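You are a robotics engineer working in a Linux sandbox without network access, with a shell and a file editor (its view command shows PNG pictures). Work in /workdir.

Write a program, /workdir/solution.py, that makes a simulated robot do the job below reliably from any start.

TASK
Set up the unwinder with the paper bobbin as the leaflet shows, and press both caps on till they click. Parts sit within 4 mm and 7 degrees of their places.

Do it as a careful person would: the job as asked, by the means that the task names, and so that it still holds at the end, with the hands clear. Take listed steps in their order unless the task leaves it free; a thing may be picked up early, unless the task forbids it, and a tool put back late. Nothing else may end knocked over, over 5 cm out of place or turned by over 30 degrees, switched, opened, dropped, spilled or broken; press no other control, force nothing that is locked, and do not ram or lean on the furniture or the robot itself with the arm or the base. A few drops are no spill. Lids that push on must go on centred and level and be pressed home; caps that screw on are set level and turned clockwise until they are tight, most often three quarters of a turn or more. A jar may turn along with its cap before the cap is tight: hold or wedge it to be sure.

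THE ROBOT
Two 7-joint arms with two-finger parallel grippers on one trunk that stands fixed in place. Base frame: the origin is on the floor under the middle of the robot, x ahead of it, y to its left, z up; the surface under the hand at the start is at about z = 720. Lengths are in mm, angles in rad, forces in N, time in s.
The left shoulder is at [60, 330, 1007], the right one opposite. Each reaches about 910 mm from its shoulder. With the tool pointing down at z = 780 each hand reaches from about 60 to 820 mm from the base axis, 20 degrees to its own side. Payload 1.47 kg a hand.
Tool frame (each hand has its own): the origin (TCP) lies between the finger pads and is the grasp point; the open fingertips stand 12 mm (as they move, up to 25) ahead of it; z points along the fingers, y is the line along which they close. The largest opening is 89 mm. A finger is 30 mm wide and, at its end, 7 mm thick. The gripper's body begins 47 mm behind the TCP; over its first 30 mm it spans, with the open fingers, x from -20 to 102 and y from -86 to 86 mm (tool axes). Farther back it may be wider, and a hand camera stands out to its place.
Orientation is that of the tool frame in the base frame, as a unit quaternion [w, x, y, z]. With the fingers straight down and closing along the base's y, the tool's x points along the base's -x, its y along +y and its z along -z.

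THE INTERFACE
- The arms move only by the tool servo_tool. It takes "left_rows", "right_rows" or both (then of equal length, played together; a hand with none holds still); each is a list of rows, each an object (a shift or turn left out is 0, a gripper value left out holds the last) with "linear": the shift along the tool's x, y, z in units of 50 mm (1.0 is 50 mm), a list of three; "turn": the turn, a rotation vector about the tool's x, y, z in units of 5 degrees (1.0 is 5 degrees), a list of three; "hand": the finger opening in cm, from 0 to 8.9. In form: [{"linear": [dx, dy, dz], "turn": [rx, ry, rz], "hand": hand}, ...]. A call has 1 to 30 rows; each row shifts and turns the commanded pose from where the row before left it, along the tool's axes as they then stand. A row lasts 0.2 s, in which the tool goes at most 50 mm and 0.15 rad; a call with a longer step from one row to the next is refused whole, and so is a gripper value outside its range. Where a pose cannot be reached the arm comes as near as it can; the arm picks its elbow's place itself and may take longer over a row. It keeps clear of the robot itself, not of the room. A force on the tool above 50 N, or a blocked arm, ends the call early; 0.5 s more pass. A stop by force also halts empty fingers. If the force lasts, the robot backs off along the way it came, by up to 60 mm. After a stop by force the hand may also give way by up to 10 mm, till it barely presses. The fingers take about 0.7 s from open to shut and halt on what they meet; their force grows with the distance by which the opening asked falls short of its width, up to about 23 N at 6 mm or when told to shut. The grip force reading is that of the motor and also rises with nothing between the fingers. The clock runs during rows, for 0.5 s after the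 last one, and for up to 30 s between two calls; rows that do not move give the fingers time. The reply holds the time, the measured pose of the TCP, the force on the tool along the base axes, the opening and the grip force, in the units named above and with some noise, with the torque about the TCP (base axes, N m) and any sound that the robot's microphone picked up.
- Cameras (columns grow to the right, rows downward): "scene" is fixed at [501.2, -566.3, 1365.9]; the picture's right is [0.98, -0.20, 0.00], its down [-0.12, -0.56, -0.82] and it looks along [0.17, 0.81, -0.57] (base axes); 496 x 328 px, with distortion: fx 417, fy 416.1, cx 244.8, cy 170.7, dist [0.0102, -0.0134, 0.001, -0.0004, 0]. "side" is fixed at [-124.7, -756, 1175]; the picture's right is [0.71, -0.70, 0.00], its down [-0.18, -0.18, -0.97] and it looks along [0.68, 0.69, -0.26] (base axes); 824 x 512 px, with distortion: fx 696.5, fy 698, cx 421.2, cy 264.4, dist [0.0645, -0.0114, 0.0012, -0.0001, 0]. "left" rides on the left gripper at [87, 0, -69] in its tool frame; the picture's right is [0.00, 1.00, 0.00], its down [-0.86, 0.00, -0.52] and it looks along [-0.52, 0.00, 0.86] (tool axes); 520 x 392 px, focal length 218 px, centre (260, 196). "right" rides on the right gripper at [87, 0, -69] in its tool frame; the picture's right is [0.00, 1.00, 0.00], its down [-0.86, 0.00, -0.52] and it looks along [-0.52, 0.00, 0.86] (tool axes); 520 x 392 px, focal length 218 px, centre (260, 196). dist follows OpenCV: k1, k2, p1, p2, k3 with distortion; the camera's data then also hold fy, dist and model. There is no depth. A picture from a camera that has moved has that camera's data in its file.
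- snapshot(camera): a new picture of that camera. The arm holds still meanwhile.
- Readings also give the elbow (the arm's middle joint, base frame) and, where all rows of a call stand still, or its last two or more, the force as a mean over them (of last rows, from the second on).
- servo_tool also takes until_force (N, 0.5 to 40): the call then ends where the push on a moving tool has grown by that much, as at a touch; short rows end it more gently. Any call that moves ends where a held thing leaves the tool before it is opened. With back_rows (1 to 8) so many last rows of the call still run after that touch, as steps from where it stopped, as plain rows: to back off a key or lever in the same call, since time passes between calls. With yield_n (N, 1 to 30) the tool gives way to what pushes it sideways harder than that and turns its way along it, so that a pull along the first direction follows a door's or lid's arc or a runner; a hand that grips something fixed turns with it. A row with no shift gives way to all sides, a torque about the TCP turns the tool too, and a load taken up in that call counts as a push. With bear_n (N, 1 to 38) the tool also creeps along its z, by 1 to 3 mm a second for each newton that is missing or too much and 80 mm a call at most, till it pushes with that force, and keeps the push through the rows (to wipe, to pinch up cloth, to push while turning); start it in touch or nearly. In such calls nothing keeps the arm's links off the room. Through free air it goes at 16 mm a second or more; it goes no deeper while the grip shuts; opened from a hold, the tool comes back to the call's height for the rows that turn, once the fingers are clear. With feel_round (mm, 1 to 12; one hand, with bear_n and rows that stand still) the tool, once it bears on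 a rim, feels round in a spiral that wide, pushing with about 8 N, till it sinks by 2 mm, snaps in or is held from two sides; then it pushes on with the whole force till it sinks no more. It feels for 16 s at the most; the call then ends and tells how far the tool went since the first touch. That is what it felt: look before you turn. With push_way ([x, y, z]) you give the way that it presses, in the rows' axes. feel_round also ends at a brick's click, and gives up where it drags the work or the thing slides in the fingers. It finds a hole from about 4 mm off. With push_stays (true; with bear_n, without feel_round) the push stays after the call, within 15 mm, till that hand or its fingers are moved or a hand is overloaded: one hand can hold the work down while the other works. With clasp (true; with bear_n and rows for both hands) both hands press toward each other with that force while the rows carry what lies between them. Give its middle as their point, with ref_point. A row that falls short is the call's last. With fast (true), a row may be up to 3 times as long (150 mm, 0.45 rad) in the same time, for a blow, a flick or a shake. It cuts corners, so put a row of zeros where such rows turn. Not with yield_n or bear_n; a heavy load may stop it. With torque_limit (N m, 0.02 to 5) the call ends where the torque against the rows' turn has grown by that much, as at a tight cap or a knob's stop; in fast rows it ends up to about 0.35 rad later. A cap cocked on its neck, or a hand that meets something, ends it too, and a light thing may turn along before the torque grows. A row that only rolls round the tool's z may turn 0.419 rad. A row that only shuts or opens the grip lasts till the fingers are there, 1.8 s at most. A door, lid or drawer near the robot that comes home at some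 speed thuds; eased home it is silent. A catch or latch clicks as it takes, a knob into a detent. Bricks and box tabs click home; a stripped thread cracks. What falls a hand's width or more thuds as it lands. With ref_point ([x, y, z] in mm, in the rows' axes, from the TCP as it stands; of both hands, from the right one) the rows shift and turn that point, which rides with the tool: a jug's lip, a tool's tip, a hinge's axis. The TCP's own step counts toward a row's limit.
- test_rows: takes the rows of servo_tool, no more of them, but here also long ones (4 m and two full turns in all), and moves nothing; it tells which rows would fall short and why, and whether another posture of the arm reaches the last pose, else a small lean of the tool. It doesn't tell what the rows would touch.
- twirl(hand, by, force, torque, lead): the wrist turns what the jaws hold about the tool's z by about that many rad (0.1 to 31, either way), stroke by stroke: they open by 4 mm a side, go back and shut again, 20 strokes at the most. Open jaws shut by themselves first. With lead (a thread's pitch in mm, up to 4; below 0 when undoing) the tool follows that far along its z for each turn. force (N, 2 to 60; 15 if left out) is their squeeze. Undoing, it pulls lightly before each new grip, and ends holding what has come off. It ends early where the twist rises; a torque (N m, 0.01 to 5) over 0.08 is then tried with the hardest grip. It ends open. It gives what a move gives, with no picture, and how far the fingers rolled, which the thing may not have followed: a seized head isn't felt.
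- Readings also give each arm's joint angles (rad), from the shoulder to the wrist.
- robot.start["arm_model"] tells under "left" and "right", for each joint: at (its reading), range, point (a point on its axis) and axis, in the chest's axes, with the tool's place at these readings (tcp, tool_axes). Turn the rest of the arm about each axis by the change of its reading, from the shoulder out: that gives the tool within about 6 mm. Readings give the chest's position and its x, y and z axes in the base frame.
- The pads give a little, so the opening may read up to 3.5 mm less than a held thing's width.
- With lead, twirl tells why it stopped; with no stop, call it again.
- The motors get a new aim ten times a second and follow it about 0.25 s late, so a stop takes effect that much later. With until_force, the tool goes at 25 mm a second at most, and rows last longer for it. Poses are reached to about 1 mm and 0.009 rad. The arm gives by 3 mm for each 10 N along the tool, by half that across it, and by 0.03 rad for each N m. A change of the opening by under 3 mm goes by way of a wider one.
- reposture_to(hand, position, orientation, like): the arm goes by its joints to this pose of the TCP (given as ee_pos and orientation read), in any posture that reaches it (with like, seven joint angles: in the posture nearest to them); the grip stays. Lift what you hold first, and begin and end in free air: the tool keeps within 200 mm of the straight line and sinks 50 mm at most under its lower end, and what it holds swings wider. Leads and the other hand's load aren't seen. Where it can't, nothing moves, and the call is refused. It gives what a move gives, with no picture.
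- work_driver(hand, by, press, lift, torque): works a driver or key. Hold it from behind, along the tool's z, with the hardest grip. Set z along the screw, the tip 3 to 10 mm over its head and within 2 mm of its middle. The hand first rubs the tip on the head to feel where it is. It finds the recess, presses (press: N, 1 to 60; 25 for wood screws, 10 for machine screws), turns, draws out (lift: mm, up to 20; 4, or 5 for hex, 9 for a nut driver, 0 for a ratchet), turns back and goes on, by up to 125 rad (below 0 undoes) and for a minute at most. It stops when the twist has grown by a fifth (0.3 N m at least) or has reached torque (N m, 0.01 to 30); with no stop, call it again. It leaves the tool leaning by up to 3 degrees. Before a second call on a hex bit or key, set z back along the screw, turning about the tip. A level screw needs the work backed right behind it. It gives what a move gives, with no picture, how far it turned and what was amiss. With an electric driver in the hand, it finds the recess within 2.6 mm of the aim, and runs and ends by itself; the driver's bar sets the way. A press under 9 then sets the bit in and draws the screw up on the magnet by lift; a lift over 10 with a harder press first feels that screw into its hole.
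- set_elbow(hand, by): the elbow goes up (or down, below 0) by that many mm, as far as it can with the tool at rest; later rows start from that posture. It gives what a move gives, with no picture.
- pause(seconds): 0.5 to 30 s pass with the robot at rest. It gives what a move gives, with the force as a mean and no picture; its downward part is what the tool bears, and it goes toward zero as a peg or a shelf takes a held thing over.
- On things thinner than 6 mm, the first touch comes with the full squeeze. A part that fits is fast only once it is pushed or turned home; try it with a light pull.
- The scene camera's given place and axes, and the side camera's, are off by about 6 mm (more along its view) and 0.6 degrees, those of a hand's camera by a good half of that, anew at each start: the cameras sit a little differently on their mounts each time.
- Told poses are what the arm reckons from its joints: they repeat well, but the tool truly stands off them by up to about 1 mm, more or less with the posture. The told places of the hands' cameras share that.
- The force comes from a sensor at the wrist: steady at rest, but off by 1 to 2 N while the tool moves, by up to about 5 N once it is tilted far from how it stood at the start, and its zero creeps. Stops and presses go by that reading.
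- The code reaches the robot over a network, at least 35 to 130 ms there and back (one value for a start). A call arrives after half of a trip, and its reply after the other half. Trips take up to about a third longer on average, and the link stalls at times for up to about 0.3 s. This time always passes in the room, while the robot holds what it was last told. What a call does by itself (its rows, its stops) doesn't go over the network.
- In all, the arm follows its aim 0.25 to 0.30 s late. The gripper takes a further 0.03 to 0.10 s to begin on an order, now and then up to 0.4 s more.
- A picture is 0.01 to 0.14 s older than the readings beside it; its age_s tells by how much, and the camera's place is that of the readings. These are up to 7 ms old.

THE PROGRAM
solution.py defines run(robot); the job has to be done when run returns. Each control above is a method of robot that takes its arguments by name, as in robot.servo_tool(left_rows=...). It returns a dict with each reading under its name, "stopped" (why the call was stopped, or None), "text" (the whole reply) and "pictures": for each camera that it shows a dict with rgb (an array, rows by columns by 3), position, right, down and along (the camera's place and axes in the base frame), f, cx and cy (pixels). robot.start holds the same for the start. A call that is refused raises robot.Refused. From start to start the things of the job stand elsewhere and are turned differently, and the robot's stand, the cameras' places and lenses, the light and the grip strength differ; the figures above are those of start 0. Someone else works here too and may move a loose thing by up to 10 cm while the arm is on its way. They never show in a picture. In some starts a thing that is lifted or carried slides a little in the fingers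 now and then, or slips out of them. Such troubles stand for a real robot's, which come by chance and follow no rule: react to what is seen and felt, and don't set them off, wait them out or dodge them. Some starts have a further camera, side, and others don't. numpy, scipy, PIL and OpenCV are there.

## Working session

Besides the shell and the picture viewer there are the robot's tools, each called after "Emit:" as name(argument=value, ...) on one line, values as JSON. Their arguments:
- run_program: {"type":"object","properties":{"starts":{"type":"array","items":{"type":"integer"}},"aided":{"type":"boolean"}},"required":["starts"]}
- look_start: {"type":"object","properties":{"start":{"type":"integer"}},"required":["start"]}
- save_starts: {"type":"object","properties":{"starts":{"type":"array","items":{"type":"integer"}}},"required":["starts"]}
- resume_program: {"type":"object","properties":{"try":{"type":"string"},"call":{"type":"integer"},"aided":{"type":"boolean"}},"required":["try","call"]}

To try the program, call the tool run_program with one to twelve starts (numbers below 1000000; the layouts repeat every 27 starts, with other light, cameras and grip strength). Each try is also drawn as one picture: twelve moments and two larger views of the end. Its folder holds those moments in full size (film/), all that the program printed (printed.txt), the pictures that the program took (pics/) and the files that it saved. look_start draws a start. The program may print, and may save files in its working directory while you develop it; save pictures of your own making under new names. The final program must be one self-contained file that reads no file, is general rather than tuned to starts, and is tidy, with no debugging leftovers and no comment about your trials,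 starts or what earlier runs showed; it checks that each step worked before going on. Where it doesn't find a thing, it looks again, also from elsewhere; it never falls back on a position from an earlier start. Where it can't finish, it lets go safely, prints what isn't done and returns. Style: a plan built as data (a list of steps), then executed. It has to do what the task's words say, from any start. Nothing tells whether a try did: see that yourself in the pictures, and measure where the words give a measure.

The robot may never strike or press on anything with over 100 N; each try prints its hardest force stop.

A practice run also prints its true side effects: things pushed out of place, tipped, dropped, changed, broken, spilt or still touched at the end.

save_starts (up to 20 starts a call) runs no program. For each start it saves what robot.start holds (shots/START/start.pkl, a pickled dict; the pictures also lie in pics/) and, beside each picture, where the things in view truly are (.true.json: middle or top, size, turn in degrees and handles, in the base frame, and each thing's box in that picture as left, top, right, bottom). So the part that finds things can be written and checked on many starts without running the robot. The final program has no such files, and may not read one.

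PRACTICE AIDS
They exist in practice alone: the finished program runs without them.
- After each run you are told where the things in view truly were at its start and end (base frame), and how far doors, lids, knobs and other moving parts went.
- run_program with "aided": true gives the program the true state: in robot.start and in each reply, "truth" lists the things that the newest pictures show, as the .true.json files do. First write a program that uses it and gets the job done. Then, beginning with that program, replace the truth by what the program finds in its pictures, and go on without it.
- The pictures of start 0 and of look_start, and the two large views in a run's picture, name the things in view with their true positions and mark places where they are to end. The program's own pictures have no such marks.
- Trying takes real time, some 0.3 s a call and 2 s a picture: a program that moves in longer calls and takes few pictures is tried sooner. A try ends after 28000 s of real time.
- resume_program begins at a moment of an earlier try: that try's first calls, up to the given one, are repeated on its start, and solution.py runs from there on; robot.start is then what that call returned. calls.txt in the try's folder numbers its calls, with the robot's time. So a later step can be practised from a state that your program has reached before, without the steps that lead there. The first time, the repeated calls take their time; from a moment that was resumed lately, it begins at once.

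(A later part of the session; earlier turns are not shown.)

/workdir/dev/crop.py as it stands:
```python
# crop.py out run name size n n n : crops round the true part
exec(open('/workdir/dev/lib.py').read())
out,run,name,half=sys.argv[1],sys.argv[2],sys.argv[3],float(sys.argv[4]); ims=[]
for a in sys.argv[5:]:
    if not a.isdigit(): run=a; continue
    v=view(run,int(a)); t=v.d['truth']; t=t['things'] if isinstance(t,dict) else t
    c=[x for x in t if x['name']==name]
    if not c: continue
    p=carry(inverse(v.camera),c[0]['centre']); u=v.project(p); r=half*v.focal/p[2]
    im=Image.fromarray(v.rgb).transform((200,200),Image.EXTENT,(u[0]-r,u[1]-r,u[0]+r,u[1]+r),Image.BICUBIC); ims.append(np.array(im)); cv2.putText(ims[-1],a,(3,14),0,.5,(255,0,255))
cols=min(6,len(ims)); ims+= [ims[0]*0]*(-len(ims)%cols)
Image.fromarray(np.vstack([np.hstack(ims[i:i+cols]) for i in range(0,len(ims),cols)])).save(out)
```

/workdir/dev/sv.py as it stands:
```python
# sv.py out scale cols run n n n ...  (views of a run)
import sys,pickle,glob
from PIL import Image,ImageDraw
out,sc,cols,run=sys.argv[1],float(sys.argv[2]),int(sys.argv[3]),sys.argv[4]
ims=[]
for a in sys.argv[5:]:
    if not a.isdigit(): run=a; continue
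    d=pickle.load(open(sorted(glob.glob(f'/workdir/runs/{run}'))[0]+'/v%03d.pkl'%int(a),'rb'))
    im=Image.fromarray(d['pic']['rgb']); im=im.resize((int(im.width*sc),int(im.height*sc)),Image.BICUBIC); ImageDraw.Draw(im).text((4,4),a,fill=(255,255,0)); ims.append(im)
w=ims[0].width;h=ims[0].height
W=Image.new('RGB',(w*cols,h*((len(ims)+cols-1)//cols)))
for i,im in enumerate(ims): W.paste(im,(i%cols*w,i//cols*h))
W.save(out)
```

```bash
cd /workdir && for r in 018_start111 018_start117 018_start104 018_start107 017_start102; do echo $r; awk '/gripped .* 54.43/{p=1; printf "\n %s %s:", $1, $3} p&&/ \. [lr] /{match($0,/ w [0-9.]+/); w=substr($0,RSTART+3,RLENGTH-3); match($0,/[0-9.]+ *\] F/); printf " %s%s(z%d)", $3,w, substr($0,RSTART,RLENGTH-3)} /TROUBLE| down /{if(p)printf " %s",$2; p=0}' runs/$r/log.txt; echo; done; grep -E "^ *(186.3|188.5|189.7|192.3) +\. " runs/018_start113/log.txt | cut -c1-120; python3 dev/crop.py m1.png 018_start111 "side flange" 1 1 >/dev/null; python3 dev/sv.py m1.png 1 2 018_start111 $(grep "   view" runs/018_start111/log.txt | awk '$1>313 && $1<315 || $1>729 && $1<731 {print $3}')
```

```text
018_start111

 264.1 0.0: TROUBLE
 322.9 53.1: l53.1(z769) l0.0(z800) l0.0(z800) TROUBLE
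 387.1 52.8: l52.8(z769) l52.8(z799) l0.0(z822) l0.0(z823) TROUBLE
 478.0 52.5: l52.5(z773) l52.5(z804) l0.0(z849) l0.0(z848) TROUBLE
 563.2 52.5: l52.5(z766) l52.5(z797) l0.0(z823) l0.0(z823) TROUBLE
 649.7 0.0: TROUBLE
 717.4 53.1: r53.1(z769) r53.1(z799) r53.1(z908) r53.1(z809) r53.1(z794) r53.1(z784) down
 880.3 52.5: r52.5(z767) r52.5(z797) r52.5(z810) r52.5(z795) r52.5(z784) down
018_start117

 217.6 52.5: r52.5(z767) r52.5(z798) r0.0(z809) r0.0(z809) TROUBLE
 303.6 53.8: r53.8(z769) r53.8(z799) r0.0(z927) r0.0(z926) TROUBLE
 387.0 52.8: r52.8(z770) r52.5(z800) r0.0(z887) r0.0(z887) TROUBLE
 473.6 52.5: r52.5(z769) r52.5(z799) r52.5(z808) r52.5(z793) r52.5(z783) down
018_start104

 214.7 53.3: l53.3(z773) l53.3(z803) l53.3(z812) l53.3(z798) l53.3(z787) down
018_start107

 212.0 53.6: l53.6(z776) l53.6(z807) l53.6(z809) l53.6(z793) l53.6(z784) down
017_start102

 542.5 52.5: r52.5(z767) r52.5(z797) r52.5(z809) r52.5(z794) r52.5(z783) down
 665.6 52.5: r52.5(z773) r52.5(z803) r0.0(z844) r0.0(z843) TROUBLE
 186.3    . l [651.9 327.8 980.2] F [1.1 0.  0.8] w 88.8 j [ 0.2  0.1 -0.1  2.  -1.   0.7  0.7]  
 188.5    . l [592.3 392.7 963.6] F [1.8 1.2 2.2] w 88.8 j [-0.1  0.  -0.2  2.6 -0.7 -0.5  0.4] stopped (left hand): the
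 189.7    . l [592.2 393.4 980.8] F [1.5 1.6 2.1] w 88.8 j [-0.1 -0.  -0.2  2.5 -0.8 -0.4  0.5]  
 192.3    . l [652.2 290.1 980.4] F [1.6 0.6 0.7] w 88.8 j [ 0.5  0.3 -0.1  1.9 -1.3  1.   0.8]  
```

View /workdir/m1.png

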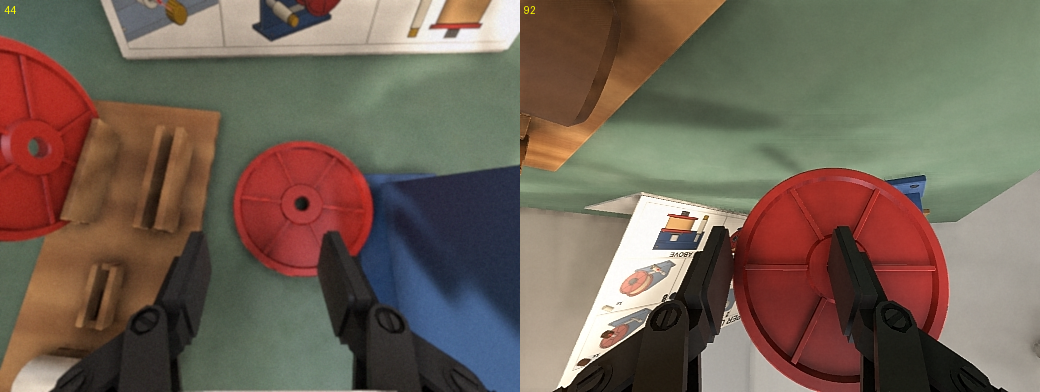

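```bash
cd /workdir && ls && wc -l src/*.py && cat build.py && cat src/a_head.py src/b_things.py
```

```text
all.txt
build.py
dev
m1.png
m2.png
m3.png
pics
runs
shots
solution.py
src
src_012
src_015
src_017
start0
  164 src/a_head.py
  117 src/b_things.py
  392 src/c_vision.py
  206 src/d_arm.py
  373 src/e_plan.py
  484 src/f_job.py
 1736 total
import glob,sys
final='final' in sys.argv
parts=[open(f).read() for f in sorted(glob.glob('/workdir/src/*.py'))]
if not final: parts.insert(1,'\n'+open('/workdir/dev/dbg.py').read())
for a in sys.argv[1:]:
    if a.endswith('.py'): parts.append(open(a).read())
    if '=' in a: parts.append('\n'+a+'\n')
s=''.join(parts)
if final: s=''.join(l for l in s.splitlines(True) if not l.rstrip().endswith('#dbg'))
compile(s,'solution.py','exec'); open('/workdir/solution.py','w').write(s); print(len(s.splitlines()),'lines')
"""Sets up the paper unwinder as its leaflet shows.

The hand cameras find the stand and the parts by fitting their known outlines to the pictures.
Each part is picked from its tray, measured in the fingers and slid on to its shaft by feel.
Lengths are in mm, forces in N, angles in degrees; poses are 4 x 4 matrices.
"""
import math
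from contextlib import suppress
from dataclasses import dataclass, replace
from functools import cached_property, lru_cache
from itertools import islice, product

import cv2
import numpy as np
from scipy.spatial import ConvexHull
from scipy.spatial.transform import Rotation

TABLE = 720.0
TRAY = 727.8


class Trouble(Exception):
    """A step cannot be carried on as it was begun."""


class Lost(Trouble):
    """The part is no longer in the fingers."""


class GiveUp(Exception):
    """Trying again would not help."""


# ---------------------------------------------------------------- poses and shapes

def shift(x=0.0, y=0.0, z=0.0):
    pose = np.eye(4)
    pose[:3, 3] = x, y, z
    return pose


def turn(x=0.0, y=0.0, z=0.0):
    """The turn by a rotation vector."""
    pose = np.eye(4)
    pose[:3, :3] = cv2.Rodrigues(np.radians(np.array([x, y, z], float)))[0]
    return pose


def nudge(six):
    return shift(*six[:3]) @ turn(*six[3:6])


def standing(x, y, z, yaw, pitch=0.0):
    return shift(x, y, z) @ turn(z=yaw) @ turn(x=pitch)


def place_of(pose):
    """Where a pose is, with the yaw and the pitch of its y axis."""
    x, y, z = pose[:3, 1]
    return np.r_[pose[:3, 3], np.degrees([math.atan2(-x, y), math.atan2(z, math.hypot(x, y))])]


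def aligned(pose, other):
    """The pose with the same place and y line that is turned least from the other."""
    axis = other[:3, :3].T @ pose[:3, 1]
    _, _, _, yaw, pitch = place_of(np.outer(np.r_[axis * np.sign(axis[1]), 0], np.ones(4)))
    return shift(*(pose - other)[:3, 3]) @ other @ standing(0, 0, 0, yaw, pitch)


def inverse(pose):
    return np.linalg.inv(pose)


def carry(pose, points):
    return np.asarray(points, float) @ pose[:3, :3].T + pose[:3, 3]


def turn_between(a, b):
    """The rotation vector, in a's axes, that turns a into b."""
    return Rotation.from_matrix(a[:3, :3].T @ b[:3, :3]).as_rotvec(degrees=True)


def apart(a, b):
    return float(np.linalg.norm(a[:3, 3] - b[:3, 3]))


def between(start, goal, step):
    """Poses at most a step and 7 degrees apart on the straight line after start, up to goal."""
    spin = turn_between(start, goal)
    count = max(1, math.ceil(apart(start, goal) / step), math.ceil(np.linalg.norm(spin) / 7))
    return [shift(*(goal - start)[:3, 3] * share) @ start @ turn(*spin * share)
            for share in np.arange(1, count + 1) / count]


class Solid:
    """The convex hull of some points."""

    def __init__(self, points, shiny=False):
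        self.points = np.asarray(points, float)
        self.shiny = shiny
        self.middle = self.points.mean(0)
        self.reach = np.linalg.norm(self.points - self.middle, axis=1).max()
        hull = ConvexHull(self.points)
        faces = hull.equations
        self.planes = np.unique(faces.round(5), axis=0)
        edges = np.array([(*np.delete(corners, k), i, j) for i, corners in enumerate(hull.simplices)
                          for k, j in enumerate(hull.neighbors[i])
                          if i < j and faces[i, :3] @ faces[j, :3] < 1 - 1e-7])
        self.ends = self.points[edges[:, :2]]
        self.sides = faces[edges[:, 2:]]

    def outline(self, eye):
        """The ends of the edges that make up the outline as seen from eye."""
        facing = self.sides @ np.r_[eye, 1] > 0
        return self.ends[facing[:, 0] != facing[:, 1]]

    def hides(self, eye, points, margin):
        rays, middle = points - eye, self.middle - eye
        if not (np.linalg.norm(np.cross(rays, middle), axis=1) < (self.reach + 2) * np.linalg.norm(rays, axis=1)).any():
            return np.zeros(len(points), bool)
        slope = rays @ self.planes[:, :3].T
        share = (margin - self.planes @ np.r_[eye, 1]) / np.where(slope == 0, 1e-9, slope)
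        enters = np.where(slope < 0, share, -np.inf).max(1)
        leaves = np.where(slope >= 0, share, np.inf).min(1)
        return (enters < leaves) & (enters < 1) & (leaves > 0)

    def distance(self, points):
        """About how far the points lie outside; below zero for those inside."""
        return (points @ self.planes[:, :3].T + self.planes[:, 3]).max(1)

    @cached_property
    def skin(self):
        """Points along all edges."""
        points = [np.linspace(a, b, int(np.linalg.norm(b - a) / 8) + 2) for a, b in self.ends]
        return np.unique(np.concatenate(points).round(3), axis=0)


def rod(x, z, y0, y1, radius, bevel=0.5, shiny=False):
    """A cylinder along y with bevelled ends."""
    angles = (np.arange(48) + 0.5) * np.pi / 24
    rings = [(y0, radius - bevel), (y0 + bevel, radius), (y1 - bevel, radius), (y1, radius - bevel)]
    return Solid([(x + 1.0014 * r * np.cos(a), y, z + 1.0014 * r * np.sin(a)) for y, r in rings for a in angles],
                 shiny)


def slab(corners, y0, y1):
    return Solid([(x, y, z) for y in (y0, y1) for x, z in corners])


def box(x0, x1, y0, y1, z0, z1):
    return slab([(x0, z0), (x1, z0), (x1, z1), (x0, z1)], y0, y1)


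def gap(solids, pose, obstacles):
    """About the least distance between solids at a pose and (solid, pose) obstacles; 50 if it is more."""
    least = 50.0
    for other, place in obstacles:
        across = inverse(place) @ pose
        for solid in solids:
            corners = carry(across, solid.points)
            if np.r_[corners.min(0) - other.points.max(0), other.points.min(0) - corners.max(0)].max() < least:
                least = min(least, other.distance(carry(across, solid.skin)).min(),
                            solid.distance(carry(inverse(across), other.skin)).min())
    return least


# ---------------------------------------------------------------- the things
# The stand's frame: its origin is on the table under the shoulder of the axle, y runs along the
# shafts toward the upright, z is up. A part's frame: its middle, with y along its bore.

@dataclass(frozen=True)
class Shaft:
    x: float
    z: float
    collar_radius: float
    radius: float
    stub_radius: float
    shoulder: float     # y where the collar ends
    step: float         # y where the thin end begins
    tip: float

    def solids(self):
        return [rod(self.x, self.z, self.shoulder, 23.9, self.collar_radius, shiny=True),
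                rod(self.x, self.z, self.step, self.shoulder, self.radius, shiny=True),
                rod(self.x, self.z, self.tip, self.step, self.stub_radius, shiny=True)]


AXLE = Shaft(0.0, 105.0, 12.85, 5.9, 4.3, 0.0, -74.2, -84.8)
PIN = Shaft(-92.5, 61.8, 7.8, 4.25, 2.7, -9.4, -72.2, -82.4)
STAND_BODY = [box(-115.4, 59.7, -21.1, 58.6, 0, 6.5),
              slab([(-111.5, 6.5), (50.3, 6.5), (23.5, 119.7), (14.2, 129.2), (-22.1, 129.5), (-108.7, 80.1)],
                   23.9, 33.5)]
STAND = STAND_BODY + AXLE.solids() + PIN.solids()


class Part:
    """A round part with a bore along its axis. A cap's bore is open toward +y only."""

    def __init__(self, name, colour, diameter, length, bore, bevel, cap=False):
        self.name, self.colour, self.radius, self.length = name, colour, diameter / 2, length
        self.bore, self.cap = bore, cap
        self.solid = rod(0, 0, -length / 2, length / 2, self.radius, bevel)
        self.filling = np.array([(r * math.cos(angle), y * length, r * math.sin(angle))
                                 for r in self.radius * np.array([0.35, 0.6, 0.85]) for y in (-0.38, -0.13, 0.13, 0.38)
                                 for angle in np.arange(0, 6.2, 0.35)])

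    def height(self, pitch):
        """How far its middle is above its lowest point."""
        return self.radius * math.cos(math.radians(pitch)) + self.length / 2 * abs(math.sin(math.radians(pitch)))


DISC = Part("brake disc", "grey", 47.8, 9, 13, 0.7)
FLANGE = Part("side flange", "red", 119.8, 9, 13, 0.7)
HUB = Part("wooden hub", "brown", 35.9, 45, 13, 2.0)
BOBBIN = Part("paper bobbin", "tan", 100.3, 44, 37, 0.3)
AXLE_CAP = Part("axle cap", "black", 30, 18, 9, 0.4, cap=True)
ROLLER = Part("guide roller", "white", 24.2, 62.2, 10, 0.5)
PIN_CAP = Part("pin cap", "yellow", 21, 16, 6, 0.4, cap=True)

# Colours as log(red / green), log(blue / green) and log(green), less those of the table: mean, spread.
COLOURS = {
    "green": ((0.0, 0.0, -0.05), (0.04, 0.04, 0.25)),
    "wood": ((0.48, -0.25, -0.10), (0.035, 0.035, 0.2)),
    "blue": ((-0.25, 0.55, -0.55), (0.2, 0.17, 0.5)),
    "red": ((1.15, 0.0, -0.9), (0.22, 0.15, 0.5)),
    "grey": ((0.17, 0.18, -0.5), (0.05, 0.06, 0.3)),
    "black": ((0.18, 0.18, -0.9), (0.07, 0.08, 0.45)),
    "white": ((0.18, 0.12, 0.45), (0.05, 0.06, 0.22)),
    "tan": ((0.39, -0.20, 0.15), (0.035, 0.04, 0.2)),
    "brown": ((0.49, -0.14, -0.38), (0.05, 0.05, 0.2)),
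    "yellow": ((0.31, -0.85, 0.25), (0.1, 0.28, 0.3)),
}
ALIKE = {"grey": "black", "black": "grey"}


# ---------------------------------------------------------------- the gripper, in the tool's frame

OPEN = 89.0
MOUNT = shift(87, 0, -70) @ turn(y=-31.13) @ turn(z=90)


def fingertip(width):
    """How far the fingertips stand ahead of the tool point: they swing forward as they close."""
    return math.sqrt(55 ** 2 - (width / 2 - 9) ** 2) - 30.0


@lru_cache
def fingers(width):
    tip, y = fingertip(width), width / 2
    solids = []
    for side in (-1, 1):
        link = [(y + 2, tip - 46), (y + 11, tip - 37), (y + 20, tip - 42), (y + 36, tip - 60), (11, -76), (45, -91)]
        solids += [box(-16, 16, side * y, side * (y + 7), tip - 42, tip),
                   box(-9, 9, side * (y + 6), side * (y + 11.5), tip - 45, tip - 13),
                   Solid([(x, side * a, b) for x in (-18, 18) for a, b in link])]
    return solids


PALM = [Solid([(a * x, b * y, z) for a in (-1, 1) for b in (-1, 1)
               for x, y, z in ((22, 38, -47), (24, 52, -77), (38, 52, -110), (38, 52, -250))])]
BODY = PALM + [box(68, 106, -20, 20, -100, -52), box(-62, -30, -25, 25, -140, -90)]


def hand_points(width):
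    return np.concatenate([solid.points for solid in fingers(width) + BODY])


def lowest(tool, width):
    return carry(tool, hand_points(width))[:, 2].min()


def finger_marks(width):
    """Points on clean edges of the open fingers, with the way along each edge and the way out of it."""
    y = width / 2
    edges = [((12, y, 10.0), (-12, y, 10.0), (0, -1, 1), 8),
             ((-13.8, y, 6), (-13.8, y, -16), (-1, -1, 0), 10),
             ((16.5, y + 3.2, 8.85), (16.5, y + 5.6, 8.85), (1, 0, 1), 4),
             ((16.5, y + 6.86, 6), (16.5, y + 6.86, -4), (1, 1, 0), 8)]
    marks = [np.array([point, np.subtract(b, a) / 20, np.multiply(out, 0.3)]) * (1, side, 1)
             for side in (-1, 1) for a, b, out, count in edges for point in np.linspace(a, b, count)]
    return np.array(marks).transpose(1, 0, 2)
```

```bash
cd /workdir && cat src/d_arm.py
```

```text
# ---------------------------------------------------------------- the arms

DOWN = turn(x=180)


def facing(tilt, yaw=0.0):
    """The tool's turn with the camera on the far side and the fingers tilted away from the robot."""
    return turn(z=yaw) @ turn(y=-tilt) @ DOWN


def looking(target, distance, tool_turn):
    """The tool's pose with which the camera looks at a point from that far."""
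    return shift(*np.subtract(target, carry(tool_turn @ MOUNT, (0, 0, distance)))) @ tool_turn


def bearing(tool):
    """The tool's turn as a tilt away from straight down (about x and y) and a twist of the wrist."""
    axis = np.cross((0, 0, -1), tool[:3, 2])
    tilt = axis * math.degrees(math.atan2(np.linalg.norm(axis), -tool[2, 2])) / max(np.linalg.norm(axis), 1e-9)
    return np.r_[tilt[:2], place_of(turn(*-tilt) @ tool @ DOWN)[3]]


def handy(tool):
    """Whether the fingers point downward and the wrist is well short of the end of its twist."""
    return tool[2, 2] < -0.33 and abs(bearing(tool)[2]) < 140


def halfway(a, b):
    """The pose between two tool poses, on the side on which the wrist can twist from one to the other."""
    x, y, twist = (bearing(a) + bearing(b)) / 2
    return shift(*(a + b)[:3, 3] / 2) @ turn(x, y) @ turn(z=twist) @ DOWN


def raised(pose, z):
    return shift(z=max(0.0, z - pose[2, 3])) @ pose


class Linkage:
    """An arm's joints, as the robot describes them."""

    def __init__(self, start, side):
        model = start["arm_model"][side]
        chest, tool = shift(*start["chest position"]), shift(*model["tcp"])
        chest[:3, :3] = Rotation.from_matrix(np.transpose(start["chest axes"])).as_matrix()
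        tool[:3, :3] = Rotation.from_matrix(np.transpose(model["tool_axes"])).as_matrix()
        self.at, self.limits, self.tool = np.array(model["at"]), np.array(model["range"]), chest @ tool
        self.points = carry(chest, model["point"])
        self.axes = np.array(model["axis"]) @ chest[:3, :3].T

    def forward(self, joints):
        """The tool's pose and how it changes with each joint."""
        pose, points, axes = np.eye(4), [], []
        for point, axis, angle in zip(self.points, self.axes, np.degrees(joints - self.at)):
            points.append(carry(pose, point))
            axes.append(pose[:3, :3] @ axis)
            pose = pose @ shift(*point) @ turn(*axis * angle) @ shift(*-point)
        tool = pose @ self.tool
        return tool, np.c_[np.cross(axes, tool[:3, 3] - points) / 300, axes].T

    def spans(self, pose):
        """Whether the arm is long enough for a pose."""
        x, y, z = carry(inverse(self.tool), self.points[5])
        length = sum(math.dist(self.points[3], self.points[k]) for k in (1, 5)) + math.hypot(x, y)
        return math.dist(carry(pose, (0, 0, z)), self.points[1]) < length

    def solve(self, pose):
        """Joint angles for a pose, with the elbow up, and the arm's play there: 0 if it is out of reach."""
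        x, y, _ = pose[:3, 3] - self.points[0]
        joints = np.array([math.atan2(y, x) * self.axes[0, 2], 0.6, 0, 1.4, 0, 1.0, 0])
        low, high = self.limits.T
        for count in range(60):
            tool, slopes = self.forward(joints)
            miss = np.r_[(pose - tool)[:3, 3] / 300, tool[:3, :3] @ np.radians(turn_between(tool, pose))]
            undo = slopes.T @ np.linalg.inv(slopes @ slopes.T + (1e-4 + 0.02 * miss @ miss) * np.eye(6))
            twist = joints * (0, 0, 0.5, 0, 0.25, 0, 0.1) * (count < 40)
            change = undo @ miss - (np.eye(7) - undo @ slopes) @ twist
            joints = np.clip(joints + change / max(1, np.abs(change).max() / 0.4), low, high)
            if np.abs(change).max() < 1e-3:
                break
        if np.linalg.norm(miss) > 0.005:
            return joints, 0.0
        stretch = np.linalg.svd(slopes, compute_uv=False)[-1]
        return joints, float(min(stretch / 0.2, (joints - low).min() / 0.4, (high - joints).min() / 0.4))

    def play(self, *poses):
        """The least play at some poses, up to 1."""
        least = 1.0
        for pose in poses:
            least = min(least, self.solve(pose)[1]) if least > 0 else 0.0
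        return least


class Arm:
    """One arm with its gripper and camera. aim is the pose that it was last told to take."""

    def __init__(self, robot, side):
        self.robot, self.side = robot, side
        self.linkage = Linkage(robot.start, side)
        self.mount, self.table_colour = MOUNT, None
        self.stand = None       # the stand's pose as this arm finds it
        self.clicked = False
        self.read(robot.start)
        self.aim = self.pose

    def read(self, reply):
        w, x, y, z = reply[f"{self.side}_orientation"]
        self.pose = shift(*reply[f"{self.side}_ee_pos"])
        self.pose[:3, :3] = Rotation.from_quat([x, y, z, w]).as_matrix()
        self.force = np.array(reply[f"{self.side}_ft_force"])
        self.width = reply[f"{self.side}_gripper_width"]
        self.joints = np.array(reply[f"{self.side}_joint angles"])
        self.stopped = reply["stopped"]
        self.clicked |= any(line.startswith("heard") and ("snap" in line or "click" in line)
                            for line in reply["text"].splitlines())
        log_reply(self, reply)  #dbg

    def line(self, poses, step):
        """Poses at most a step apart on straight lines from the aim through the given ones."""
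        return [pose for start, goal in zip([self.aim, *poses], poses) for pose in between(start, goal, step)]

    def play(self, path, opening=None, **options):
        """Takes one row to each pose. Tells whether the arm got through without a stop."""
        for first in range(0, len(path), 30):
            poses = [self.aim] + path[first:first + 30]
            rows = [{"linear": ((inverse(a) @ b)[:3, 3] / 50).tolist(), "turn": (turn_between(a, b) / 5).tolist()}
                    for a, b in zip(poses, poses[1:])]
            if opening is not None and first == 0:
                rows[0]["hand"] = min(opening, OPEN) / 10
            self.read(self.robot.servo_tool(**{f"{self.side}_rows": rows}, **options))
            self.aim = self.pose if self.stopped else poses[-1]
            if self.stopped:
                if "left the tool" in self.stopped:
                    self.rest()
                    self.aim = self.pose
                    raise Lost("it slipped out of the fingers")
                return False
        return True

    def move(self, *poses, step=35.0, opening=None):
        """Goes through free air on straight lines and comes to rest."""
        goal = poses[-1]
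        if not self.play(self.line(poses, step) + [goal] * 2, opening):
            raise Trouble(f"the {self.side} arm was {self.stopped}")
        if apart(self.pose, goal) > 2.5: note('not arrived', self.pose[:3, 3] - goal[:3, 3], turn_between(self.pose, goal))  #dbg
        if apart(self.pose, goal) > 8 or np.linalg.norm(turn_between(self.pose, goal)) > 5:
            self.ease_off()
            self.aim = self.pose
            raise Trouble(f"the {self.side} arm did not get where it was sent")

    def ease_off(self):
        """Takes the aim back to where the hand is, so that it presses on nothing."""
        self.play(self.line([self.pose], 35) + [self.pose])

    def overhead(self, pose, z):
        """The pose raised to that height, and drawn in toward the shoulder if it is out of reach there."""
        above = raised(pose, z)
        inward = np.r_[self.linkage.points[0, :2] - pose[:2, 3], 0]
        options = [shift(*inward * share) @ above for share in np.arange(0, 0.25, 0.025)]
        return next((option for option in options if self.linkage.play(option) > 0.5), above)

    def swing(self, pose):
        """Goes by the joints to a pose high in free air, and takes the elbow-up posture there."""
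        x, y, z, w = Rotation.from_matrix(pose[:3, :3]).as_quat().tolist()
        try:
            self.read(self.robot.reposture_to(hand=self.side, position=pose[:3, 3].tolist(), orientation=[w, x, y, z],
                                              like=self.linkage.solve(pose)[0].tolist()))
        except self.robot.Refused as refusal:
            note('refused', refusal)  #dbg
            self.move(pose)
        self.aim = self.pose if self.stopped else pose
        if self.stopped:
            raise Trouble(f"the {self.side} arm was {self.stopped}")

    def feel(self, pose, force, step=1.0):
        """Creeps toward a pose till it meets that force, and eases off. Gives how far short of the pose it ends.

        The arm is soft: to press with a force, it must aim about 1 mm past the touch for each N.
        """
        if self.play(self.line([pose], step) + [pose], until_force=force) and apart(self.pose, pose) > 2:
            self.ease_off()
        return apart(self.pose, pose)

    def along(self, distance):
        """The aim, moved along the shafts."""
        return shift(*self.stand[:3, 1] * distance) @ self.aim

    def push(self, distance, force, step):
        return self.feel(self.along(distance), force, step)

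    def rest(self):
        self.play([self.aim] * 3)

    def grip(self, opening):
        self.play([self.aim], opening)

    def retreat(self, distance):
        self.move(self.aim @ shift(z=-distance), step=10)

    def look(self):
        picture = self.robot.snapshot(camera=self.side)
        log_view(self, picture)  #dbg
        view = View(picture["pictures"][self.side], self.pose, self.width, self.mount, self.table_colour)
        self.table_colour = view.table_colour
        return view
```

```bash
cd /workdir && cat src/e_plan.py
```

```text
# ---------------------------------------------------------------- grips
# A grip is given in the part's frame, with the tool coming from +z.

SIDEWAYS = turn(z=-90) @ DOWN
ALL_ROUND = tuple(range(0, 360, 20))


@dataclass(frozen=True, eq=False)
class Grip:
    pose: np.ndarray
    width: float
    tilts: tuple = (0,)     # the turns about the part's axis with which it may be picked, the best first
    slack: float = 12.0     # the fingers come that much wider
    floor: float = 4.0      # and keep that far above what the part lies on
    pitch: float = 0.0      # a part that is put down is let go at that pitch
    skew: tuple = (0, 0, 0)     # the turn that the fingers give the part as they shut

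    @property
    def on_faces(self):
        return abs(self.pose[1, 1]) > 0.9

    @property
    def for_flat(self):
        """Whether it is meant for a part that lies on its +y face."""
        return self.tilts is ALL_ROUND


def corner(y, z, lean, width):
    """The tool's pose astride the y axis, leaning along it, with the fingertips' leading corners at (y, z)."""
    return shift(0, y, z) @ turn(x=lean) @ SIDEWAYS @ shift(16, 0, -fingertip(width))


def by_faces(part, clear):
    """The fingers on a part's two faces, their tips that far from its axis."""
    tilts = (25, 35, 15, 45, 5, 55, -5, -15, -25, -35)
    return Grip(shift(z=clear + fingertip(part.length)) @ DOWN, part.length, tilts, slack=20)


def by_rim(part, inset):
    """The fingers across a part's diameter, that far back from the face that goes on first."""
    grips = []
    for lean, tilt in sorted(product((0, 5, 10, 15, 20, 25), (0, 8, 15, 25)), key=lambda pair: pair[0] + 1.5 * pair[1]):
        dip = 32 * math.sin(math.radians(lean))
        depth = min(13.0, part.radius - 5 - dip - (part.radius + 13) * math.sin(math.radians(tilt)))
        if depth + dip * min(part.length / 64, 0.5) >= 2.5:
            pose = corner(part.length / 2 - inset, -depth, lean, 2 * part.radius)
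            grips.append(Grip(pose, 2 * part.radius, tuple(dict.fromkeys((tilt, -tilt)))))
    return grips + from_flat(part, inset)


def from_flat(part, inset, leans=(45, 55, 35), pitch=0):
    """The fingers across the diameter of a part that lies on its face, their corners that far above the table."""
    return [Grip(corner(part.length / 2 - inset, 0, lean, 2 * part.radius), 2 * part.radius, ALL_ROUND, floor=0.5, pitch=pitch)
            for lean in leans]


def by_wall(part, lean, side, pitch):
    """One finger on the rim of a wide part that lies on its face, and the other with its corner in the bore."""
    half = 0.27 * part.bore
    inner, slope = math.sqrt(part.bore ** 2 / 4 - half ** 2), math.radians(2 * lean)
    width = part.radius - inner
    pose = corner(half * math.sin(slope) - part.length / 2, -half * math.cos(slope), lean, width)
    return Grip(shift(x=side * (inner + width / 2 + 1)) @ pose, width, ALL_ROUND, 0.45 * part.bore, 1.0, pitch)


def astride(part, width, pose, depth, tilt, skew, floor):
    """The grip with the fingertips that far past a pose, or as far as the floor allows. None if it has no hold."""
    turned, pose = turn(*skew) @ turn(y=-tilt), pose @ shift(z=depth - fingertip(width))
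    up = (turned @ pose)[2, :3] * (1, 0, 1)
    for slack in np.arange(8, min(45, OPEN - width), 4):
        x, _, z = up / (up @ up) * max(0, floor - part.radius - lowest(turned @ pose, width + slack))
        if abs(x) > 13 or depth + z < 2.5:
            return None
        if gap(fingers(width + slack) + PALM, turned @ pose @ shift(x, 0, z), [(part.solid, np.eye(4))]) > 3.5:
            return Grip(pose @ shift(x, 0, z), width, (tilt,), slack, 2.0, skew=skew)
    return None


@lru_cache
def for_moving(part):
    """Grips from all sides that serve to move a part that stands on its rim, the plainest first."""
    wide, options = part.radius > 40, []
    for floor, shallow, skew, slope in product((2.5,) if wide else (2.5, 10.5), (0, 1), (0, -15, 15, -30, 30),
                                               (-20, 0, 15, 30, 42, 52, 60, 67)):
        depth, effort = 6 if shallow else 12, 40 * shallow + abs(skew) + abs(slope - 10) / 2 + 3 * floor
        on_faces = shift(z=part.radius - 18 + 6 * shallow if wide else 0.55 * part.radius * shallow) @ DOWN
        on_rim = shift(y=shallow * (part.length / 2 - 3)) @ turn(x=-slope) @ SIDEWAYS
        options += [(effort + abs(cant), astride(part, part.length, on_faces, depth, slope, (cant, 0, skew), floor))
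                    for cant in (0, -18, 18)]
        options += [(effort + abs(tilt), astride(part, 2 * part.radius, on_rim, depth, tilt, (0, 0, skew), floor))
                    for tilt in (0, -15, 15, -30, 30)]
    return [grip for _, grip in sorted(options, key=lambda entry: entry[0]) if grip is not None]


def for_raising(part):
    """Grips that serve to turn a part that lies on its face on to its rim, and others that only move it."""
    if part.radius > 40:
        return [by_wall(part, lean, side, pitch) for lean, pitch in ((45, 0), (35, 0), (60, -90)) for side in (1, -1)]
    grips = []
    for lean, pitch in ((55, 20), (45, 15)) if part.length > part.radius else ():
        back, down = 32 * math.cos(math.radians(lean)), 32 * math.sin(math.radians(lean))
        z = down - part.radius + (2.5 - (1 + back) * math.sin(math.radians(pitch))) / math.cos(math.radians(pitch))
        pose = corner(part.length / 2 - 1, z, lean, 2 * part.radius)
        grips.append(Grip(pose, 2 * part.radius, ALL_ROUND, floor=-1.0, pitch=-pitch))
    return grips + from_flat(part, 2.0, (75, 60, 45, 33, 23), -90)


# ---------------------------------------------------------------- the plan

@dataclass(frozen=True, eq=False)
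class Step:
    """Puts a part on a shaft. seat is the y, in the stand's frame, where its leading face belongs."""
    part: Part
    shaft: Shaft
    seat: float
    grips: list
    side: str               # the arm of choice, and the side of the stand where the part waits
    short: float = 0.0      # fingers on its faces must stop that far before the seat
    regrip: Grip = None     # they go on from there with this grip; without one they push it home

    def place(self, face):
        """The part's pose in the stand's frame with its leading face at that y."""
        return shift(self.shaft.x, face - self.part.length / 2, self.shaft.z)

    @property
    def ledges(self):
        """The y of each edge that the held part has to get over."""
        if self.part is BOBBIN:
            return [self.seat - HUB.length]
        return [y for y in (self.shaft.tip, self.shaft.step) if y < self.seat - self.short - 4]


PLAN = [
    Step(DISC, AXLE, 0.0, [by_faces(DISC, 9.0), *from_flat(DISC, 1.5)], "left", 16.0, by_faces(DISC, 15.5)),
    Step(FLANGE, AXLE, -9.0, [by_faces(FLANGE, 28.0)], "left"),
    Step(HUB, AXLE, -18.0, by_rim(HUB, 8.0), "right"),
    Step(BOBBIN, AXLE, -18.0, [by_faces(BOBBIN, 23.0)], "right", 17.0),
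    Step(FLANGE, AXLE, -63.0, [by_faces(FLANGE, 28.0)], "left", 13.0),
    Step(AXLE_CAP, AXLE, -74.2, by_rim(AXLE_CAP, 3.0), "right"),
    Step(ROLLER, PIN, -9.4, by_rim(ROLLER, 15.0), "left"),
    Step(PIN_CAP, PIN, -72.2, by_rim(PIN_CAP, 2.0), "right"),
]
BEFORE_TIP = 7.0
HOVER = 70.0
MARGINS = (3.0, -3.0)   # the room that the hand needs at a pick: as a rule, and where it has to feel its way in
VANTAGES = ((0, 31), (35, 31), (0, 62), (-35, 31), (55, 31), (0, 0), (35, 55), (-35, 55), (35, 5), (-35, 5),
            (-55, 31), (55, 55), (68, 31), (55, 5))     # slants and tilts of the tool for a close look


# ---------------------------------------------------------------- finding a way

@dataclass(eq=False)
class Loose:
    """A part that is not yet put on. Unless it is known, the pose is only where it last was."""
    part: Part
    pose: np.ndarray
    known: bool = True

    @property
    def flat(self):
        return abs(self.pose[2, 1]) > 0.7

    @property
    def ends(self):
        """Its pose with either face leading: first a cap's open face, else the one that looks most toward +y."""
        ends = [standing(*place_of(self.pose @ turn(z=half))) for half in (0, 180)]
        return ends if self.part.cap else sorted(ends, key=lambda pose: -pose[1, 1])

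    @property
    def bottom(self):
        return carry(self.pose, self.part.solid.points)[:, 2].min()

    @property
    def aloft(self):
        return self.bottom > TRAY + 15


@dataclass
class Way:
    """How one arm picks a part and where it takes it: on to its shaft, or to a spot on the table."""
    arm: Arm
    thing: Loose
    place: np.ndarray           # the part's pose, turned as the grip needs it
    grip: Grip
    roll: float = 0.0           # its turn about the shaft
    spot: np.ndarray = None     # the part's pose where it is let go on the table, turned as the grip needs it
    rest: np.ndarray = None     # and the thing's pose once it has come to rest there

    @property
    def tool(self):
        return self.place @ self.grip.pose

    @property
    def opening(self):
        return self.grip.width + self.grip.slack


def choose(options):
    """Of (play, option) pairs, the first with full play, else the one with the most."""
    best = (0.0, None)
    for entry in options:
        best = max(best, entry, key=lambda entry: entry[0])
        if best[0] >= 1:
            break
    return best if best[0] > 0.2 else (0.0, None)


class Bench:
    """What is known to stand on the bench, and the planning round it."""

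    def __init__(self, stand, wall):
        self.stand, self.wall = stand, wall
        self.mounted = []       # the steps that are done
        self.loose = []
        self.failed = []        # the ways that ended in trouble
        self.margin = MARGINS[0]

    def fixed(self):
        return ([(solid, self.stand) for solid in STAND]
                + [(step.part.solid, self.stand @ step.place(step.seat)) for step in self.mounted])

    def lying(self, *but):
        return [(thing.part.solid, thing.pose) for thing in self.loose if thing.known and thing not in but]

    def obstacles(self, *but):
        return self.fixed() + self.lying(*but)

    def is_vacant(self, part, pose):
        """Whether a part could be there, rather than it being something that is known already."""
        return all(solid.distance(carry(inverse(place) @ pose, part.filling)).min() > -2 for solid, place in self.obstacles())

    def in_sight(self, part, pose, eye):
        points = carry(pose, part.filling)
        hidden = [solid.hides(carry(inverse(place), eye), carry(inverse(place), points), 0)
                  for solid, place in self.obstacles() if apart(place, pose) > 8]
        return np.any(hidden, axis=0).mean() < 0.4

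    def is_open(self, arm, tool, obstacles, opening=OPEN):
        """Whether the empty hand can come down to a pose with room to spare."""
        return (lowest(tool, opening) > TABLE + 50 and arm.linkage.play(tool) > 0.5
                and all(self.room(shift(z=z) @ tool, opening, obstacles) > 20 for z in (0, 50, 100)))

    def vantages(self, arm, part, pose):
        """Tool poses from which a part can be seen, each from another side and as near as there is room for."""
        obstacles = self.obstacles() + [(part.solid, pose)]
        for slant, tilt in VANTAGES:
            tools = (looking(pose[:3, 3], distance + part.radius, turn(x=slant) @ facing(tilt)) for distance in (200, 250, 310))
            yield from islice((tool for tool in tools if self.in_sight(part, pose, (tool @ MOUNT)[:3, 3])
                               and self.is_open(arm, tool, obstacles)), 1)

    def is_across(self, arm, tool):
        """Whether a pose is so far over that the other arm may be in the way."""
        return tool[1, 3] < -80 if arm.side == "left" else tool[1, 3] > self.stand[1, 3] + 80

    def room(self, tool, opening, obstacles):
        """How far the hand keeps from the obstacles and from the wall."""
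        solids = fingers(opening) + BODY
        reach = max(carry(tool, hand_points(opening))[:, 1].max(), carry(tool, (0, 0, -250))[1] + 80)
        return min(gap(solids, tool, obstacles), self.wall - 15 - reach)

    def pick_play(self, way):
        """The arm's play at a pick, up to 1; 0 if the hand has no room there."""
        tool, obstacles = way.tool, self.obstacles(way.thing)
        hover = tool @ shift(z=-HOVER)
        floor = min(TRAY, way.thing.bottom) + way.grip.floor
        if not (handy(tool) and way.arm.linkage.spans(tool) and lowest(tool, way.opening) > floor):
            return 0.0
        poses = [tool, tool @ shift(z=-35), *(shift(z=z) @ hover for z in (0, 40, 80))]
        if any(self.room(pose, way.opening, obstacles) < (self.margin if k < 2 else 3) for k, pose in enumerate(poses)):
            return 0.0
        play = way.arm.linkage.play(tool, hover)
        if play == 0 or self.lift(way.thing.part, inverse(way.grip.pose), tool, way.grip.width, obstacles) is None:
            return 0.0
        failed = [other.tool for other in self.failed if other.arm is way.arm and apart(other.place, way.place) < 10]
        doubts = (self.is_across(way.arm, tool) + max(0, len(failed) - 1)
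                  + sum(np.linalg.norm(turn_between(tool, other)) < 4 for other in failed))
        return play * 0.75 ** doubts

    def picks(self, arm, thing, grip, ends):
        """The best way to pick a part with a grip, with its play."""
        ways = [Way(arm, thing, end @ turn(*grip.skew) @ turn(y=-tilt), grip) for end in ends for tilt in grip.tilts
                if (end[2, 1] < -0.7 if grip.for_flat else not thing.flat)]
        ways.sort(key=lambda way: abs(bearing(way.tool)[2]) if grip.for_flat else 0)
        return choose((self.pick_play(way), way) for way in ways)

    def put_play(self, way, step, obstacles):
        """The arm's play along the shaft; 0 if the hand or the part has no room there."""
        grip, short = (step.regrip, 0) if step.regrip and way.grip.on_faces else (way.grip, step.short * way.grip.on_faces)
        first, last = (self.stand @ step.place(face) @ turn(y=-way.roll) for face in (step.shaft.tip - BEFORE_TIP, step.seat - short))
        tools, opening = [first @ way.grip.pose, last @ grip.pose, last @ grip.pose @ shift(z=-30)], grip.width + 6
        if (gap([step.part.solid], first, obstacles) < 5 or lowest(tools[0], opening) < TABLE + 25
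                or any(self.room(tool, opening, obstacles) < 5 for tool in tools)
                or any(self.room(tool, grip.width + 2.5, self.fixed()) < 1 for tool in tools)):
            return 0.0
        return way.arm.linkage.play(*tools[:2])

    def direct(self, arms, step, thing):
        """A way to take a part straight to its shaft, or None."""
        def options():
            ends = thing.ends[:1] if step.part.cap else thing.ends
            for end, arm, grip in product(ends, sorted(arms, key=lambda arm: arm.side != step.side), step.grips):
                play, way = self.picks(arm, thing, grip, [end])
                if way is not None:
                    puts = [replace(way, roll=roll) for roll in (25, 35, 15, 45, 55, 65, 75)]
                    later, way = choose((self.put_play(put, step, self.lying(thing)), put) for put in puts)
                    yield min(play, later), way

        return choose(options())[1]

    def would_serve(self, arms, step, thing, moved, pose):
        """Whether a thing would have a direct way if it, or another one, were moved to a pose."""
        before, moved.pose = moved.pose, pose
        way = self.direct(arms, step, thing)
        moved.pose = before
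        return way is not None

    def picks_to_move(self, arms, thing):
        grips = for_raising(thing.part) if thing.flat else for_moving(thing.part)
        picks = []
        for grip, arm in product(grips, arms):
            picks.append(self.picks(arm, thing, grip, thing.ends))
            if sum(play for play, _ in picks) > 10:
                break
        return [way for _, way in sorted(picks, key=lambda entry: -entry[0])[:8] if way is not None]

    def puts(self, way, spots):
        """The ways to go on from a pick to one of the spots (x, y)."""
        part, obstacles, pitch = way.thing.part, self.obstacles(way.thing), way.grip.pitch
        rolls = (25, 0) if way.grip.on_faces and part.radius > 40 else dict.fromkeys((0, way.grip.tilts[0]))
        back = turn(z=180 if way.place[:3, 1] @ way.thing.pose[:3, 1] < 0 else 0)
        for (x, y), yaw, roll in product(spots, (0, 180, -30, 150, 30, 210, -60, 120, 60, 240, -90, 90), rolls):
            spot = standing(x, y, TABLE + part.height(pitch), yaw, pitch) @ turn(y=-roll)
            tool = spot @ way.grip.pose
            if (handy(tool) and not self.is_across(way.arm, tool)
                    and lowest(tool, way.opening) > TABLE + 1 and gap([part.solid], spot, obstacles) > 20
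                    and all(self.room(pose, way.opening, obstacles) > 20 for pose in (tool, tool @ shift(z=-70)))
                    and way.arm.linkage.play(tool, shift(z=80) @ tool) > 0.6):
                yield replace(way, spot=spot, rest=resting(part, spot @ back, TABLE))

    def aside(self, picks, spots, serves):
        """A way to put a part down at one of the spots such that serves(its pose there) holds, or None."""
        return next((way for pick in picks for way in islice(self.puts(pick, spots), 0, 30, 3) if serves(way.rest)), None)

    def lift(self, part, held, tool, width, obstacles):
        """The way out for a part at a pick: straight up if that is free, else first sideways. None if there is none."""
        least = min(2.0, gap([part.solid], tool @ held, obstacles) - 2)
        ways = (-tool[:3, 2] * (1, 1, 0.3), np.array([0, -1, 0.1]), np.array([-1, 0, 0.1]))
        for distance, way in [(0, ways[0]), *product((30, 60, 90), ways)]:
            out = shift(*way * distance / np.linalg.norm(way)) @ tool
            if all(gap([part.solid], pose @ held, obstacles) > least and self.room(pose, width, obstacles) > self.margin - 1
                   for pose in between(tool, out, 15) + between(out, shift(z=120) @ out, 20)):
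                return out
        return None

    def route(self, arm, part, held, start, goal):
        """The corners of the lowest way between two tool poses on which the hand and its part keep clear."""
        obstacles = self.obstacles()

        def at(tool, underside):
            bottom = min(carry(tool @ held, part.solid.points)[:, 2].min(), lowest(tool, arm.width))
            return arm.overhead(tool, tool[2, 3] + underside - bottom)

        def clear(tool):
            margin = min(15, 3 + min(apart(tool, start), apart(tool, goal)) / 4)
            return min(gap([part.solid], tool @ held, obstacles), self.room(tool, arm.width, obstacles)) > margin

        for underside in np.arange(TRAY + 45, TRAY + 200, 12):
            corners = [at(tool, underside) for tool in (start, halfway(start, goal), goal)]
            if all(clear(tool) for a, b in zip(corners, corners[1:]) for tool in between(a, b, 20)):
                break
        return corners
```

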